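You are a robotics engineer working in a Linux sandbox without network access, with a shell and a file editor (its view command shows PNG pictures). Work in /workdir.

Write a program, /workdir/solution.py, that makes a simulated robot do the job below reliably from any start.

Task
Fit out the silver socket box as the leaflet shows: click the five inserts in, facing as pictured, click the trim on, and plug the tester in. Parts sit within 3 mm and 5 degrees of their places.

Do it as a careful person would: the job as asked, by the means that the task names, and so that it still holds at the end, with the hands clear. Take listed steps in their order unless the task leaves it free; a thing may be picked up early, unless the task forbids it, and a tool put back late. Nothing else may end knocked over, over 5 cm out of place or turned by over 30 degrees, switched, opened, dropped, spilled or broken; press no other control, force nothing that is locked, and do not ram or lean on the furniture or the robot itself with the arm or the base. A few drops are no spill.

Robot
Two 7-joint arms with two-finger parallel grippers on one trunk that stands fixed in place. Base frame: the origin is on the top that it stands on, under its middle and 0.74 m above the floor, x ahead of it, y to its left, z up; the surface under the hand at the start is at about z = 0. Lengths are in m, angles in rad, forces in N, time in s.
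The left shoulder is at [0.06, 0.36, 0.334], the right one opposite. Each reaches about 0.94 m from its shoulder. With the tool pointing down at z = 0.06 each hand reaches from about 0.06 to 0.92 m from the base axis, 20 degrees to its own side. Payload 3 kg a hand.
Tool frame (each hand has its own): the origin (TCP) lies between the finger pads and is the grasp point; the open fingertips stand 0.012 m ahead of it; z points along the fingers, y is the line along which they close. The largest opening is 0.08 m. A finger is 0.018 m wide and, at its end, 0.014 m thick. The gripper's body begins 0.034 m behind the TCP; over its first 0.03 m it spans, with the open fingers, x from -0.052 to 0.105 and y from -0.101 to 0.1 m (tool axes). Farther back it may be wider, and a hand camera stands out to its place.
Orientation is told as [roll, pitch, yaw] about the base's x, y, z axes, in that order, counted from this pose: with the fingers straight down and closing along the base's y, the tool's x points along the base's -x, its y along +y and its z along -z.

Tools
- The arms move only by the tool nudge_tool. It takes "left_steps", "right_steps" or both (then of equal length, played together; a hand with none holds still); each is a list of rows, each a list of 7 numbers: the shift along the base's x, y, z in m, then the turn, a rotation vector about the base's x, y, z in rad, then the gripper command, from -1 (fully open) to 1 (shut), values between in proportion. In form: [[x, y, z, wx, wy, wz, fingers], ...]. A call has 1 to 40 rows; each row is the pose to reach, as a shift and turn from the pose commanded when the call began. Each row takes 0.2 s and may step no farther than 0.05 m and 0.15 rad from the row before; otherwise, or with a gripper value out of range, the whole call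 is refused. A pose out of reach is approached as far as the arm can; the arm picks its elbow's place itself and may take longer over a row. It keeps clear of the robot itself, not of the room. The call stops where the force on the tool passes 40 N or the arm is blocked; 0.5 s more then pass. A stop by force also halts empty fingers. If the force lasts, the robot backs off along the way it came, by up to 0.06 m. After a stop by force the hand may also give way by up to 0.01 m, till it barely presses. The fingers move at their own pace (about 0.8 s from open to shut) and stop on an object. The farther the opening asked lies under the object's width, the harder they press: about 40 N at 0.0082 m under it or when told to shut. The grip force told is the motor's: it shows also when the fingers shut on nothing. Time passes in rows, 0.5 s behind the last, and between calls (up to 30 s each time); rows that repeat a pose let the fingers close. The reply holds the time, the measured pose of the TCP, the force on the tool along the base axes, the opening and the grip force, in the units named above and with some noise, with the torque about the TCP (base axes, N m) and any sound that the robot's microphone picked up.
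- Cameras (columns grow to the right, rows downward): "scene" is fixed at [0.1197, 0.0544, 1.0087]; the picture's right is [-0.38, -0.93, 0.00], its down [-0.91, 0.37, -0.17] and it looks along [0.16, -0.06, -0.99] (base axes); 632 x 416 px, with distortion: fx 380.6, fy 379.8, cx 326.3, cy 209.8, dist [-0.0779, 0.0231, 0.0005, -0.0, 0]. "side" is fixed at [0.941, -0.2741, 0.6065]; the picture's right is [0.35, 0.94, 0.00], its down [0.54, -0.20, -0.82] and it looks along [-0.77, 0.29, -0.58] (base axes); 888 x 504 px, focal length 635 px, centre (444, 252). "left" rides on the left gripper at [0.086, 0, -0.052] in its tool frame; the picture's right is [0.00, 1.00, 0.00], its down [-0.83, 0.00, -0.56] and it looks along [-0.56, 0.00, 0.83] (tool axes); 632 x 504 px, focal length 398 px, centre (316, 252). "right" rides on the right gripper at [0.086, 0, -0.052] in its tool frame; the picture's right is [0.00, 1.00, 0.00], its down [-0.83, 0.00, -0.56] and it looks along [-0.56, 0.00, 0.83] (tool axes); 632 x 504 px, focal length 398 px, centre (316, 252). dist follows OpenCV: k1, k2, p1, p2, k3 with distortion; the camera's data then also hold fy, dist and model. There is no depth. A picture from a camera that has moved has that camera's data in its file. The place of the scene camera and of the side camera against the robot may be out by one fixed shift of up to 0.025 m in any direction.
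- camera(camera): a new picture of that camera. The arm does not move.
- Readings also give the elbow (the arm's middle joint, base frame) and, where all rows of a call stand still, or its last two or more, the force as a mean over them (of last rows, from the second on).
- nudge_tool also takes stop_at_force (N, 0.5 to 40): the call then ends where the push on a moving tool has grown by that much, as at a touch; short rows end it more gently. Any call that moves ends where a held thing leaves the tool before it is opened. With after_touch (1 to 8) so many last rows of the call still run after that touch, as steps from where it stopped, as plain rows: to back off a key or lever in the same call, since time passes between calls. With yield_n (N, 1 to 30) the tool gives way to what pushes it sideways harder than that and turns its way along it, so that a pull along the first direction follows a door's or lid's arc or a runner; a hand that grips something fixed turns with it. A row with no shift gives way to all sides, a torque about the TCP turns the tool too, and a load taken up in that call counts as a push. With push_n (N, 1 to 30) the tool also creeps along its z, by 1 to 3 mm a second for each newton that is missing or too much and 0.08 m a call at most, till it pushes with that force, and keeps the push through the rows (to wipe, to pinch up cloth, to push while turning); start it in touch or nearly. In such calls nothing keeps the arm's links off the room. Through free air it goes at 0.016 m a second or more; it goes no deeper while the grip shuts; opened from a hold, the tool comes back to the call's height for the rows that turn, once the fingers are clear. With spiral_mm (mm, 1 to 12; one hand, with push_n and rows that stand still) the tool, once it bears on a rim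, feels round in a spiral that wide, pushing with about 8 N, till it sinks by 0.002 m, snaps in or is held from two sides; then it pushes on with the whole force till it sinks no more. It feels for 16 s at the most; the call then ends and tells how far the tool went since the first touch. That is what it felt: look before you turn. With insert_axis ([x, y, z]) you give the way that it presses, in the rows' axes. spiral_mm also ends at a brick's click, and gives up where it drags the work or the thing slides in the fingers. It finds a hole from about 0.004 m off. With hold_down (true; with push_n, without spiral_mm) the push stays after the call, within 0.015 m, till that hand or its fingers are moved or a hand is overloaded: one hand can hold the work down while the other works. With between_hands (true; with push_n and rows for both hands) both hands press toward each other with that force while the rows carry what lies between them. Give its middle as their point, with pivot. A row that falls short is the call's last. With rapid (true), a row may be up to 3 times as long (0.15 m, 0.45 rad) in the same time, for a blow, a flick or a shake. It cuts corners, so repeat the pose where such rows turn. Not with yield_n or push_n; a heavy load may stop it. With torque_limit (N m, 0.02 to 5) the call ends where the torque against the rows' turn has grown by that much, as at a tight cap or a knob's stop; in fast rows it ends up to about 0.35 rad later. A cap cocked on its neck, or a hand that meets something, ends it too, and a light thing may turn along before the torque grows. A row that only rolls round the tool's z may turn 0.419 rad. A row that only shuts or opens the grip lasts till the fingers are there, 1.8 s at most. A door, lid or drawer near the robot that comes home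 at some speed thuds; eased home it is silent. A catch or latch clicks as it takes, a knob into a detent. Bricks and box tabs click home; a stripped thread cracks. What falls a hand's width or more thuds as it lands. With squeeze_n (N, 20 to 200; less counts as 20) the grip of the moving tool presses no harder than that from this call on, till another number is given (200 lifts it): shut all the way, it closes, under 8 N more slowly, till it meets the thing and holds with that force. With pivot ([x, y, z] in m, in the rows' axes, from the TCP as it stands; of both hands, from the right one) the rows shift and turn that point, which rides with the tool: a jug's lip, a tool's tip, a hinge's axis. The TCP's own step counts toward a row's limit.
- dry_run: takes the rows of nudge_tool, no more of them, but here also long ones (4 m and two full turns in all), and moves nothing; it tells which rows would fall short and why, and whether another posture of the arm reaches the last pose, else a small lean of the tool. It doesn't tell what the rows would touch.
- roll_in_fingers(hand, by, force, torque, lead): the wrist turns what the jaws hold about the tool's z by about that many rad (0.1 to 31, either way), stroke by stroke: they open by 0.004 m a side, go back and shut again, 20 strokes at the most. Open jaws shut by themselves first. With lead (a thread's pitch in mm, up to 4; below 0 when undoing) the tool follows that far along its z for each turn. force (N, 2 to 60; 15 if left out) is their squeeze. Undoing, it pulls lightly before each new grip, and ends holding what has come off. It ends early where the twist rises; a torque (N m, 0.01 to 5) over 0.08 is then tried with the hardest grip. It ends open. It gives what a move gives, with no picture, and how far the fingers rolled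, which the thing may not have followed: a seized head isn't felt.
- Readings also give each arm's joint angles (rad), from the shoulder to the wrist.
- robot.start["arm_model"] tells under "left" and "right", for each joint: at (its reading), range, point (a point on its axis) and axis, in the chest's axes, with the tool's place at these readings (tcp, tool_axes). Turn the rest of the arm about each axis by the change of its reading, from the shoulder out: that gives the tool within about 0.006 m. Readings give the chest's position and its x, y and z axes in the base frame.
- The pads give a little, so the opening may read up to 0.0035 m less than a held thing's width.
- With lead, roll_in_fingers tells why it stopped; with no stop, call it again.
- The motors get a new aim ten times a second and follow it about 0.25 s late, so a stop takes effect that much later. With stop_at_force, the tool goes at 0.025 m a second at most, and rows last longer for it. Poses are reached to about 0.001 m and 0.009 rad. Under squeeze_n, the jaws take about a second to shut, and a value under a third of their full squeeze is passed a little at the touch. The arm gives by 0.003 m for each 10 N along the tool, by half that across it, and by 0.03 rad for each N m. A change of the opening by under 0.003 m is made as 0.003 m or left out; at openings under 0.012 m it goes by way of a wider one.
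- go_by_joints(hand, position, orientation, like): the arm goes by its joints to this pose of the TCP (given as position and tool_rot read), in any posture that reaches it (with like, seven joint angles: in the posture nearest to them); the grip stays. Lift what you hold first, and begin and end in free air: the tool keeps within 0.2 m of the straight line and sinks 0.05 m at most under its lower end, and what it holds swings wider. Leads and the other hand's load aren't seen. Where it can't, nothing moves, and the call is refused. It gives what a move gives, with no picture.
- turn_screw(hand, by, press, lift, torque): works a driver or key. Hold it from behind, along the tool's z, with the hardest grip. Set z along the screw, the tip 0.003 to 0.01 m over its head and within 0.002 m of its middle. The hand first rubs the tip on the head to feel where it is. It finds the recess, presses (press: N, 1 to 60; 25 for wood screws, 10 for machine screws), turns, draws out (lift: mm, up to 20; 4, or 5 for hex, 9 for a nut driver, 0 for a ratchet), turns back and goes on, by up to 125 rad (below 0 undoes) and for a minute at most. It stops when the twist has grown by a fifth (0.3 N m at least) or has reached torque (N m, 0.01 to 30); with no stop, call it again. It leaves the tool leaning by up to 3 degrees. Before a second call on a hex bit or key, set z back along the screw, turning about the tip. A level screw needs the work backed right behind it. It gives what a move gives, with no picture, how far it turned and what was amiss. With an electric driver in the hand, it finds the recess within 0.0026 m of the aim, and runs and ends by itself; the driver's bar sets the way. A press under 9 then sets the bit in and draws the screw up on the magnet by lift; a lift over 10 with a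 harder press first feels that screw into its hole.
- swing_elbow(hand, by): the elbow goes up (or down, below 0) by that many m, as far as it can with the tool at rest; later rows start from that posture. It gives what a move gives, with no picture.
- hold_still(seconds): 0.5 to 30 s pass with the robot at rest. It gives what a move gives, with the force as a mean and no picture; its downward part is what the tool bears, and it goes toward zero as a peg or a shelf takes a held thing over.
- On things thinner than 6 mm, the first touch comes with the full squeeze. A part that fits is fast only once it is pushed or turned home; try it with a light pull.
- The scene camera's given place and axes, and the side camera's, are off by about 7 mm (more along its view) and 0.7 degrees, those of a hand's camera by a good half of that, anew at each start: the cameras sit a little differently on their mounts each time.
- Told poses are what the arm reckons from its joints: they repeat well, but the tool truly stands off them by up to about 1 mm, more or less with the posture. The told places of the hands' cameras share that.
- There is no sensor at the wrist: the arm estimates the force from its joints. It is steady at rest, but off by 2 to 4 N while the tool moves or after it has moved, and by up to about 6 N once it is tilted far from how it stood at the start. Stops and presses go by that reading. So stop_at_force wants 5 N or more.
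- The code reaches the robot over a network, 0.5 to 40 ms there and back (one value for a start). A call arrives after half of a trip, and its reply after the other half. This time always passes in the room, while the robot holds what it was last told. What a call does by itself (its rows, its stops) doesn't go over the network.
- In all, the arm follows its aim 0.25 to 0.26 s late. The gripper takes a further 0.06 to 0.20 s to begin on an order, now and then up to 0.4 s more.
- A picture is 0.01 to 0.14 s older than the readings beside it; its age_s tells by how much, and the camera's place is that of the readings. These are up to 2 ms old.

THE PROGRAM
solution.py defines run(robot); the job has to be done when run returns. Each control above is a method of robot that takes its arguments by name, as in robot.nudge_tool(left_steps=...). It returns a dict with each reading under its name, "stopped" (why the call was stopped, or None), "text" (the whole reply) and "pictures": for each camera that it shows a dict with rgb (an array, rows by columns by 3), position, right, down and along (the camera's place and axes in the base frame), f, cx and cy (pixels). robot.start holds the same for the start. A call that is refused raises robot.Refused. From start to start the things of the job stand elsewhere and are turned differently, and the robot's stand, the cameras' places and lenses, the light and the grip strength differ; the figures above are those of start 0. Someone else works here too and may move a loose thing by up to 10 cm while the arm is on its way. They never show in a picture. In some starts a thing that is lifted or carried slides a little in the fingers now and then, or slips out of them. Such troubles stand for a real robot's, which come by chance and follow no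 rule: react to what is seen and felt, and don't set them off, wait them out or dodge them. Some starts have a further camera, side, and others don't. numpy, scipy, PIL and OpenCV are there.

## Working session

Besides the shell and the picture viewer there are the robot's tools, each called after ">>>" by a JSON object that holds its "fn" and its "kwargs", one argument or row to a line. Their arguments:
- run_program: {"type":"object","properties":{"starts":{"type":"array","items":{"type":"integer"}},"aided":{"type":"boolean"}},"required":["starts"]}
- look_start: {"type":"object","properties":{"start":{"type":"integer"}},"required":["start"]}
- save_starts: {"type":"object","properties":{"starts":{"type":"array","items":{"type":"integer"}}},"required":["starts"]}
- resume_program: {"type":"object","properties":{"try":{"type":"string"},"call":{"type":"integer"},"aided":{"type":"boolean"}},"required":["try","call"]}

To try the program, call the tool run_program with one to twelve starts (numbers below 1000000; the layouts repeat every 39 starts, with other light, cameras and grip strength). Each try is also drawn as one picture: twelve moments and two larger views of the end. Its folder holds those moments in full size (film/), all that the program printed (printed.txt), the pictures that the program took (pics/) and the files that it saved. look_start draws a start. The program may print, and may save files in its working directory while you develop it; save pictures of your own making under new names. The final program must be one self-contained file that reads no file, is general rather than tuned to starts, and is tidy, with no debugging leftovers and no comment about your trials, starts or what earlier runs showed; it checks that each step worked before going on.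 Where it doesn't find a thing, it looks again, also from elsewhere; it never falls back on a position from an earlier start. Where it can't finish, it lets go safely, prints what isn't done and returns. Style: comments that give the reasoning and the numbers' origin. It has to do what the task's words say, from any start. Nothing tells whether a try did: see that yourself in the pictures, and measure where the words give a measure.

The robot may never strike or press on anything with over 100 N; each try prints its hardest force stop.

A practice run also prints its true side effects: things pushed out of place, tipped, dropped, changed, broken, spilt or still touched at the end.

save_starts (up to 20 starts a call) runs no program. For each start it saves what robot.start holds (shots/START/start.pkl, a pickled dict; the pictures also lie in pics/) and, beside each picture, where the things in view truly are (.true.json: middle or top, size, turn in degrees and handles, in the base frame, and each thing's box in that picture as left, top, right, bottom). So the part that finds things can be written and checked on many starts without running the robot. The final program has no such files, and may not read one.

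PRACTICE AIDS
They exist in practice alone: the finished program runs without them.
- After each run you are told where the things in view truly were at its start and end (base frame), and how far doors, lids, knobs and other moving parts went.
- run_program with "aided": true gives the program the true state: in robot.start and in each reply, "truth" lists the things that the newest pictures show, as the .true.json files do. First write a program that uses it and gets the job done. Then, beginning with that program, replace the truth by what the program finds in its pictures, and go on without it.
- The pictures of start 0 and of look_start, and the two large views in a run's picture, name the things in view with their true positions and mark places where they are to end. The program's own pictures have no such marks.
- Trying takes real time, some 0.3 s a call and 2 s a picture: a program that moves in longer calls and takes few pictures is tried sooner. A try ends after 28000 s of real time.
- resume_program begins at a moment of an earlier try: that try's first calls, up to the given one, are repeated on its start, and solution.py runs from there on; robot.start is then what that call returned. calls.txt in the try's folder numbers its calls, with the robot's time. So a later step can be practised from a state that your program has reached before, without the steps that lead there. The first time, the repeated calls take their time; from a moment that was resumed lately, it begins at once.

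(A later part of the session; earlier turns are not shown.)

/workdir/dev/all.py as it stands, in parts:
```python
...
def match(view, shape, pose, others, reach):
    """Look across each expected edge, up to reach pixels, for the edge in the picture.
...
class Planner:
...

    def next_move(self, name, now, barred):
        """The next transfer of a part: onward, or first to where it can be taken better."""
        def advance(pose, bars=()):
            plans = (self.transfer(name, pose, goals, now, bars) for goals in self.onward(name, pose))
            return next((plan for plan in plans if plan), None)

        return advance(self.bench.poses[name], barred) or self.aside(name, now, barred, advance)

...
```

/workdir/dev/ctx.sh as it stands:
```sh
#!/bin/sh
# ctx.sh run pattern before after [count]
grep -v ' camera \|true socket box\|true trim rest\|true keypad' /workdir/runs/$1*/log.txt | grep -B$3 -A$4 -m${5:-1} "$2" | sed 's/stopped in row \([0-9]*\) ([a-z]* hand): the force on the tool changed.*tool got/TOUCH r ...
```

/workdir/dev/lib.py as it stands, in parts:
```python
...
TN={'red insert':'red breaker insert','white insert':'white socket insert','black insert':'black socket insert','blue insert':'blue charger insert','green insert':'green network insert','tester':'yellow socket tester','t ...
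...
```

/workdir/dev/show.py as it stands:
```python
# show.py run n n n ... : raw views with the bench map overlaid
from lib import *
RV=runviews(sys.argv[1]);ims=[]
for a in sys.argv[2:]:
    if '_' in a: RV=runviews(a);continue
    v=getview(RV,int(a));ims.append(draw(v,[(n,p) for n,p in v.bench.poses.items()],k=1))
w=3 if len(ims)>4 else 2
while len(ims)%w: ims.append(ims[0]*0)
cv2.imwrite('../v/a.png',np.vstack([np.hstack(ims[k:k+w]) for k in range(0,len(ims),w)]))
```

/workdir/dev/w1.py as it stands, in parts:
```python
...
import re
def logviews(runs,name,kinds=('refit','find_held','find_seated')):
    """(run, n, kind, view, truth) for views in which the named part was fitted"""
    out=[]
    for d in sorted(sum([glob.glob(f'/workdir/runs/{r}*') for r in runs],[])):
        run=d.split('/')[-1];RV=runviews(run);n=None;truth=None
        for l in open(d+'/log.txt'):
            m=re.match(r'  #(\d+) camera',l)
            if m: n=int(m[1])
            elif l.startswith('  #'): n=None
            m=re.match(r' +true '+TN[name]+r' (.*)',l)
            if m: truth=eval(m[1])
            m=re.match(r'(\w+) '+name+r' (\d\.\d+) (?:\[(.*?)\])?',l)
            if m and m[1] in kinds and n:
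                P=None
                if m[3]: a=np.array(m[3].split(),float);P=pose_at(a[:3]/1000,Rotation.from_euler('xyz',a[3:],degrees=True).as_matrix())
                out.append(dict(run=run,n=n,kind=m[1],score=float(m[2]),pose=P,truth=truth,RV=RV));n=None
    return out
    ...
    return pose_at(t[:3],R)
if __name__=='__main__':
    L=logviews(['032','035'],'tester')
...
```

View /workdir/v/a.png

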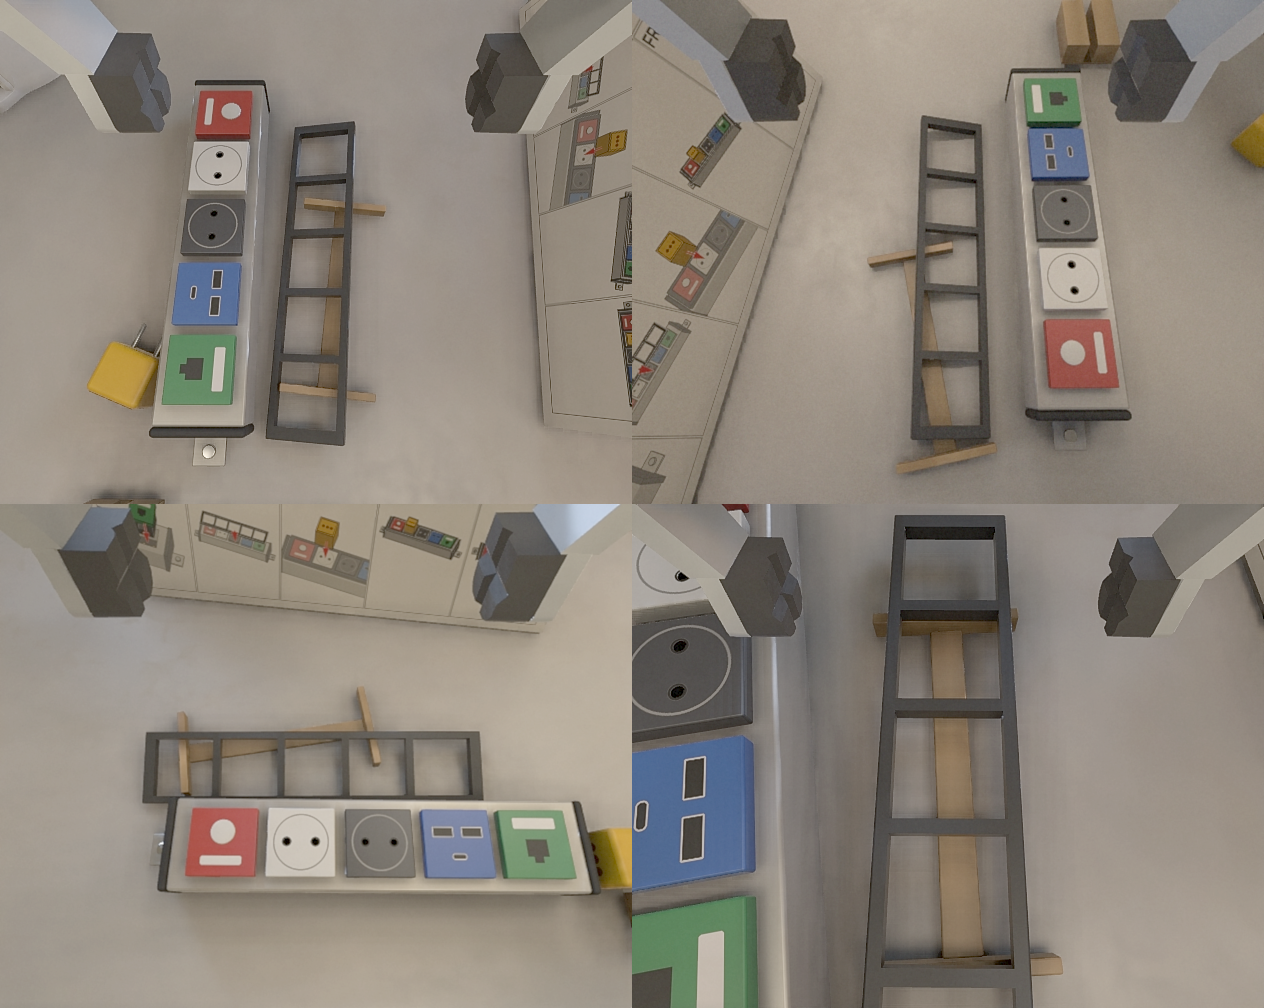

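```bash
cd /workdir/dev; cat w1.py | head -30; cat > x4.py <<'E'
# dataset of seek episodes: (run, name, [view numbers of the first tour], truth)
from lib import *
import re
def episodes(pats):
    out=[]
    for pat in pats:
      for d in sorted(glob.glob(f'/workdir/runs/{pat}')):
        L=open(d+'/log.txt').read().split('\n');name=None
        for i,l in enumerate(L):
            if l.startswith('====='): name=l[6:].strip()
            if l.startswith('TROUBLE it left'):
                vs=[];j=i
                while len(vs)<2 and j<len(L)-1 and not L[j].startswith('next_move'):
                    j+=1;m=re.match(r'  #(\d+) camera',L[j])
                    if m: vs.append(int(m[1]))
                while j<len(L)-1 and not L[j].startswith(('find_held','TROUBLE it is nowhere')): j+=1
                t=[x for x in L[:j] if 'true '+TN[name] in x]
                out.append((d.split('/')[-1],name,vs,eval(t[-1][t[-1].index('('):]) if t else None))
    return out
if __name__=='__main__':
    for e in episodes(sys.argv[1:]): print(e)
E
python x4.py '03[5-7]*'
```

```text
from lib import *
import re
def logviews(runs,name,kinds=('refit','find_held','find_seated')):
    """(run, n, kind, view, truth) for views in which the named part was fitted"""
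    out=[]
    for d in sorted(sum([glob.glob(f'/workdir/runs/{r}*') for r in runs],[])):
        run=d.split('/')[-1];RV=runviews(run);n=None;truth=None
        for l in open(d+'/log.txt'):
            m=re.match(r'  #(\d+) camera',l)
            if m: n=int(m[1])
            elif l.startswith('  #'): n=None
            m=re.match(r' +true '+TN[name]+r' (.*)',l)
            if m: truth=eval(m[1])
            m=re.match(r'(\w+) '+name+r' (\d\.\d+) (?:\[(.*?)\])?',l)
            if m and m[1] in kinds and n:
                P=None
                if m[3]: a=np.array(m[3].split(),float);P=pose_at(a[:3]/1000,Rotation.from_euler('xyz',a[3:],degrees=True).as_matrix())
                out.append(dict(run=run,n=n,kind=m[1],score=float(m[2]),pose=P,truth=truth,RV=RV));n=None
    return out
def truepose(name,t):
    R=turn(t[3]*DEG*Z)
    if name=='tester': R=R@turn(t[4]*DEG*X);return pose_at(np.array(t[:3])+R[:,2]*.01,R)
    return pose_at(t[:3],R)
if __name__=='__main__':
    L=logviews(['032','035'],'tester')
    for l in L:
        v=getview(l['RV'],l['n']);T=truepose('tester',l['truth'])
        print(l['run'],l['n'],l['kind'],l['score'],l['truth'],'eye',np.round(transform(inverse(T),v.eye[None])[0]*1000))
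('035_start12', 'trim', [216], (0.412, 0.14, 0.016, -113.0, 0))
('035_start16', 'blue insert', [137], (0.281, 0.266, 0.019, 174.0, 0))
('036_start0', 'white insert', [75, 77], (0.22, -0.123, 0.022, 80.0, 86))
('036_start6', 'white insert', [73, 75], (0.235, 0.228, 0.022, 81.0, 86))
('036_start6', 'blue insert', [224], (0.184, 0.027, 0.019, 37.0, 0))
('037_start22', 'red insert', [50, 52], (0.27, 0.182, 0.097, -120.0, 15))
('037_start22', 'red insert', [166, 168], (0.507, 0.421, 0.022, 70.0, 86))
('037_start22', 'red insert', [202], (0.456, 0.398, 0.019, 54.0, 0))
('037_start22', 'white insert', [251, 253], (0.254, 0.132, 0.105, -77.0, 26))
('037_start22', 'white insert', [296, 298], (0.465, 0.458, 0.022, -119.0, 86))
('037_start22', 'black insert', [359, 361], (0.437, -0.114, 0.022, -118.0, 86))
('037_start22', 'blue insert', [446], (0.199, 0.151, 0.019, -142.0, 0))
('037_start22', 'green insert', [492, 495], (0.371, 0.267, 0.022, -50.0, 86))
('037_start22', 'trim', [583], (0.378, 0.109, 0.011, -93.0, 167))
('037_start23', 'red insert', [49, 51], (0.219, 0.045, 0.111, 174.0, 31))
('037_start23', 'white insert', [173, 175], (0.175, 0.182, 0.019, 76.0, 180))
('037_start23', 'black insert', [272, 274], (0.311, -0.065, 0.025, 106.0, 161))
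('037_start23', 'blue insert', [415, 417], (0.342, 0.002, 0.027, -77.0, 148))
('037_start23', 'green insert', [524, 526], (0.341, -0.013, 0.024, -144.0, 81))
('037_start23', 'tester', [612], (0.319, 0.038, 0.018, -99.0, 90))
('037_start24', 'red insert', [48, 50], (0.386, -0.148, 0.037, 148.0, 44))
('037_start24', 'black insert', [131, 133], (0.391, -0.239, 0.036, -135.0, 137))
('037_start26', 'red insert', [47, 49], (0.206, -0.052, 0.019, 8.0, 180))
('037_start26', 'white insert', [135, 137], (0.121, 0.098, 0.022, 70.0, 86))
('037_start40', 'red insert', [48, 50], (0.253, 0.088, 0.087, -114.0, 0))
('037_start40', 'white insert', [152, 154], (0.399, 0.099, 0.03, 78.0, 32))
('037_start40', 'blue insert', [243, 245], (0.305, 0.065, 0.069, -129.0, 0))
('037_start40', 'green insert', [295, 297], (0.174, 0.232, 0.022, -119.0, 86))
('037_start40', 'green insert', [333], (0.391, 0.35, 0.019, 170.0, 0))
('037_start40', 'tester', [411], (0.375, -0.067, 0.018, 146.0, 90))
('037_start44', 'red insert', [59, 61], (0.244, 0.159, 0.103, -50.0, 9))
('037_start47', 'red insert', [47], (0.23, 0.032, 0.019, -139.0, 0))
('037_start47', 'white insert', [101, 103], (0.048, 0.103, 0.019, -47.0, 0))
('037_start47', 'black insert', [157, 159], (0.49, -0.202, 0.022, 37.0, 86))
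('037_start47', 'blue insert', [233], (0.276, 0.186, 0.019, -78.0, 0))
('037_start47', 'green insert', [279, 281], (0.176, -0.014, 0.019, -101.0, 180))
('037_start47', 'trim', [365], (0.386, -0.001, 0.011, -91.0, 167))
('037_start50', 'red insert', [46], (0.205, 0.015, 0.019, -80.0, 0))
('037_start50', 'white insert', [92, 94], (0.362, 0.153, 0.027, -168.0, 37))
('037_start50', 'blue insert', [192, 194], (0.372, -0.064, 0.028, -75.0, 143))
('037_start50', 'green insert', [267, 269], (0.111, 0.006, 0.019, -76.0, 180))
('037_start50', 'trim', [358], (0.365, 0.019, 0.01, -89.0, 13))
```

```bash
cd /workdir/dev; python show.py 037_start24 131 133 037_start44 59 61 037_start40 243 245; for r in 22 23 40; do ./ctx.sh 037_start$r 'DROP red' 0 130 | grep -v '^refit\|go_by\|find_seated' | head -24; done
```

```text
DROP red insert 0.2550789962812695
 #43 t90 nudge l [275.5 178.5 121.6] [ 0.1 29.6 -30.1] F [ 0.9 -0.9 -0.5] gap 80.1 
 #44 t92 hold_ r [ 370.8 -359.8 438.8] [ 0.1 -0.1 0. ] F [ 1.5 -1.3 -0.8] gap 80.1 
 #45 t94 nudge l [275.5 178.5 121.5] [ 0.1 29.6 -30.1] F [ 0.9 -0.8 -0.5] gap 0.0 
TROUBLE it left the fingers
 #46 t95 nudge l [275.5 178.5 121.5] [ 0.1 29.6 -30.1] F [ 0.9 -0.8 -0.4] gap 53.4 
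 #47 t98 nudge l [300.9 163.7 173.7] [ 0.1 29.6 -30.1] F [ 0.4 -1.3 0.3] gap 53.4 
 #49 t101 nudge l [295. 181.7 251.3] [ 0.1 29.4 0.2] F [-0.8 -0.1 -0.4] gap 80.1 
find red insert False 0.00 None 
find red insert False 0.00 None 
find red insert True 0.67 [ 170.8 261.1 19. -180. -0. 133.6] (9.7s)
find red insert True 0.78 [ 170.2 261.1 19. 180. 0. -136.2] (7.6s)
confirm red insert 2 0.72 [ 170.7 261.8 19. -179.9 -0. -136.2] (4.1s)
next_move red insert right take [171.3 261.2 25.9 180. 15. -46.2] goal [370. 440. 19. 180. 0. 180.] slack 0 open 0.057 (3.0s)
 #63 t151 nudge r [184.7 247.6 98.4] [ 0. -15. 133.7] F [ 1.9 -1.9 -0.8] gap 57.0 
 #64 t153 nudge r [177.3 253.9 59.3] [ 0. -15. 133.7] F [ 2.7 -1. 0.4] gap 57.0 
 #65 t156 nudge r [171.7 261.1 26.1] [ 0. -15. 133.7] F [ 2.7 -1.3 0.6] gap 57.0 
find_held red insert 0.88 d[-0.1 0.4 0.6 0. -0. -0. ] 
 #67 t158 nudge r [171.8 261. 26.2] [ 0. -15. 133.7] F [ 2.7 -1.3 0.8] gap 41.1 
 true red breaker insert (0.17, 0.262, 0.019, -136.0, 180)
 #68 t165 nudge r [365.4 434.7 94.6] [ 0. -15.3 91.2] F [ 2.2 -1.2 -2.3] gap 41.1 
 true red breaker insert (0.365, 0.436, 0.087, -179.0, 180)
 #69 t166 nudge r [364.9 434.5 94.5] [ 0.1 -15.2 91.2] F [ 1.7 -0.8 -0.9] gap 41.1 
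 true red breaker insert (0.364, 0.436, 0.087, -179.0, 180)
DROP red insert 0.5489786021996892
 #42 t83 nudge r [200.9 46.6 121.9] [ 0.6 31.3 173.9] F [-0.9 0.7 0.2] gap 80.1 
 #43 t84 hold_ r [200.9 46.6 121.9] [ 0.6 31.3 173.9] F [-0.9 0.8 0.1] gap 80.1 
 #44 t86 nudge r [201. 46.6 121.8] [ 0.6 31.3 173.9] F [-0.9 0.8 0. ] gap 0.0 
TROUBLE it left the fingers
 #45 t88 nudge r [201. 46.6 121.7] [ 0.6 31.3 173.9] F [-0.8 0.7 0. ] gap 52.6 
 #46 t91 nudge r [170. 50.7 172.5] [ 0.6 31.4 173.9] F [0.6 0.5 0.1] gap 52.6 
 #48 t94 nudge r [243. 22.7 250.1] [ 0.2 14. 135.2] F [-0.7 -0.6 0.7] gap 79.4 
find red insert False 0.00 None 
find red insert False 0.00 None 
find red insert True 0.73 [127.2 -40.4 19. 180. 0. 5.7] (9.2s)
find red insert True 0.63 [127.6 -39.1 19. 180. -0. -84. ] (8.0s)
confirm red insert 2 0.78 [ 127.5 -39.6 19. -180. -0. 5.7] (4.2s)
next_move red insert left take [127.6 -40.4 25.9 180. -15. 95.7] goal [390. 300. 19. 180. 0. 45.] slack 0 open 0.057 (3.4s)
 #62 t141 nudge l [129.2 -59.6 98.3] [ 0.2 15.1 -84.2] F [ 2. 0.9 -1.1] gap 57.0 
 #63 t144 nudge l [129. -48.1 59.9] [ -0.3 15. -84.3] F [ 1.1 -0.6 -0.5] gap 57.0 
 #64 t146 nudge l [127.2 -40.2 25.5] [ 0.2 15.1 -84.2] F [ 1.6 -1.7 0.2] gap 57.0 
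find_held red insert 0.92 d[ 0.6 0.6 0.3 -0. 0. 0. ] 
 #66 t148 nudge l [127.2 -40.2 25.6] [ 0.2 15.1 -84.2] F [ 1.5 -1.8 0.2] gap 40.9 
 true red breaker insert (0.127, -0.039, 0.019, 6.0, 180)
 #67 t156 nudge l [390.6 299.1 94.2] [ 0.2 14.9 -45. ] F [ 1.1 -0.1 0.7] gap 40.9 
 true red breaker insert (0.39, 0.3, 0.087, 45.0, 180)
find_held red insert 0.82 d[ 0.1 -0.8 0.2 0. -0. -0. ] 
 #69 t159 nudge l [391.4 298.9 56.5] [ 0. 14.5 -45. ] F [ 1.2 -1.1 0.8] gap 40.9 
DROP red insert -0.5480757803950346
 #41 t83 nudge r [252.5 87.3 106.5] [ 0. 0. 66.7] F [-0.5 0.1 -1. ] gap 80.0 
 #42 t84 hold_ r [252.5 87.3 106.5] [ 0. 0. 66.7] F [-0.6 0.2 -0.9] gap 80.0 
 #43 t86 nudge r [252.5 87.3 106.4] [ 0. 0. 66.7] F [-0.6 0.2 -1. ] gap 0.0 
TROUBLE it left the fingers
 #44 t88 nudge r [252.5 87.3 106.4] [ 0. 0. 66.7] F [-0.6 0.2 -0.9] gap 53.0 
 #45 t90 nudge r [252.7 87.2 166.3] [ 0. 0. 66.7] F [ 0.6 0.5 -1.4] gap 53.0 
 #47 t94 nudge r [230.1 64.4 250.6] [-0.2 14.3 44.9] F [-0.9 0.5 -0.4] gap 80.0 
find red insert False 0.00 None 
find red insert False 0.00 None 
find red insert True 0.81 [ 151.2 115.5 19. 180. -0. -146. ] (6.0s)
find red insert True 0.79 [149.7 115.5 19. 180. 0. -55.8] (9.6s)
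confirm red insert 2 0.76 [ 151.1 114.6 19. -180. -0. -146.3] (4.6s)
next_move red insert right take [158.2 104.1 33.5 180. 35. -56.3] goal [ 390. -380. 21.6 -86.1 0. 180. ] slack 0 open 0.057 (1.9s)
 #58 t130 nudge r [181.9 68.3 94.6] [ 0.1 -34.9 123.7] F [2. 0.2 2.7] gap 57.0 
 #59 t132 nudge r [169.8 87.4 62.5] [ 0.1 -35. 123.7] F [1.5 0.2 2.8] gap 57.0 
 #60 t135 nudge r [156.9 103.6 33.1] [ -0.3 -35.3 124. ] F [ 2. -0.2 1.7] gap 57.0 
find_held red insert 0.87 d[-0.1 -0.8 0.9 -0. 0. 0. ] 
 #62 t137 nudge r [157. 103.7 33.2] [ -0.4 -35.2 124.3] F [2. 1.4 3.3] gap 40.9 
 true red breaker insert (0.15, 0.115, 0.019, -56.0, 180)
 #63 t144 nudge r [ 389.6 -364. 101.7] [ 0.3 58.9 90. ] F [-3.2 0.2 -1.9] gap 40.9 
 true red breaker insert (0.39, -0.378, 0.09, 93.0, 86)
find_held red insert 0.76 d[ 4.3 0.6 1. -0. 14. 0. ] 
 #65 t147 nudge r [ 389.9 -364.3 65.7] [-0.1 44.7 89.9] F [-2.2 0.4 -0.2] gap 40.9 
```

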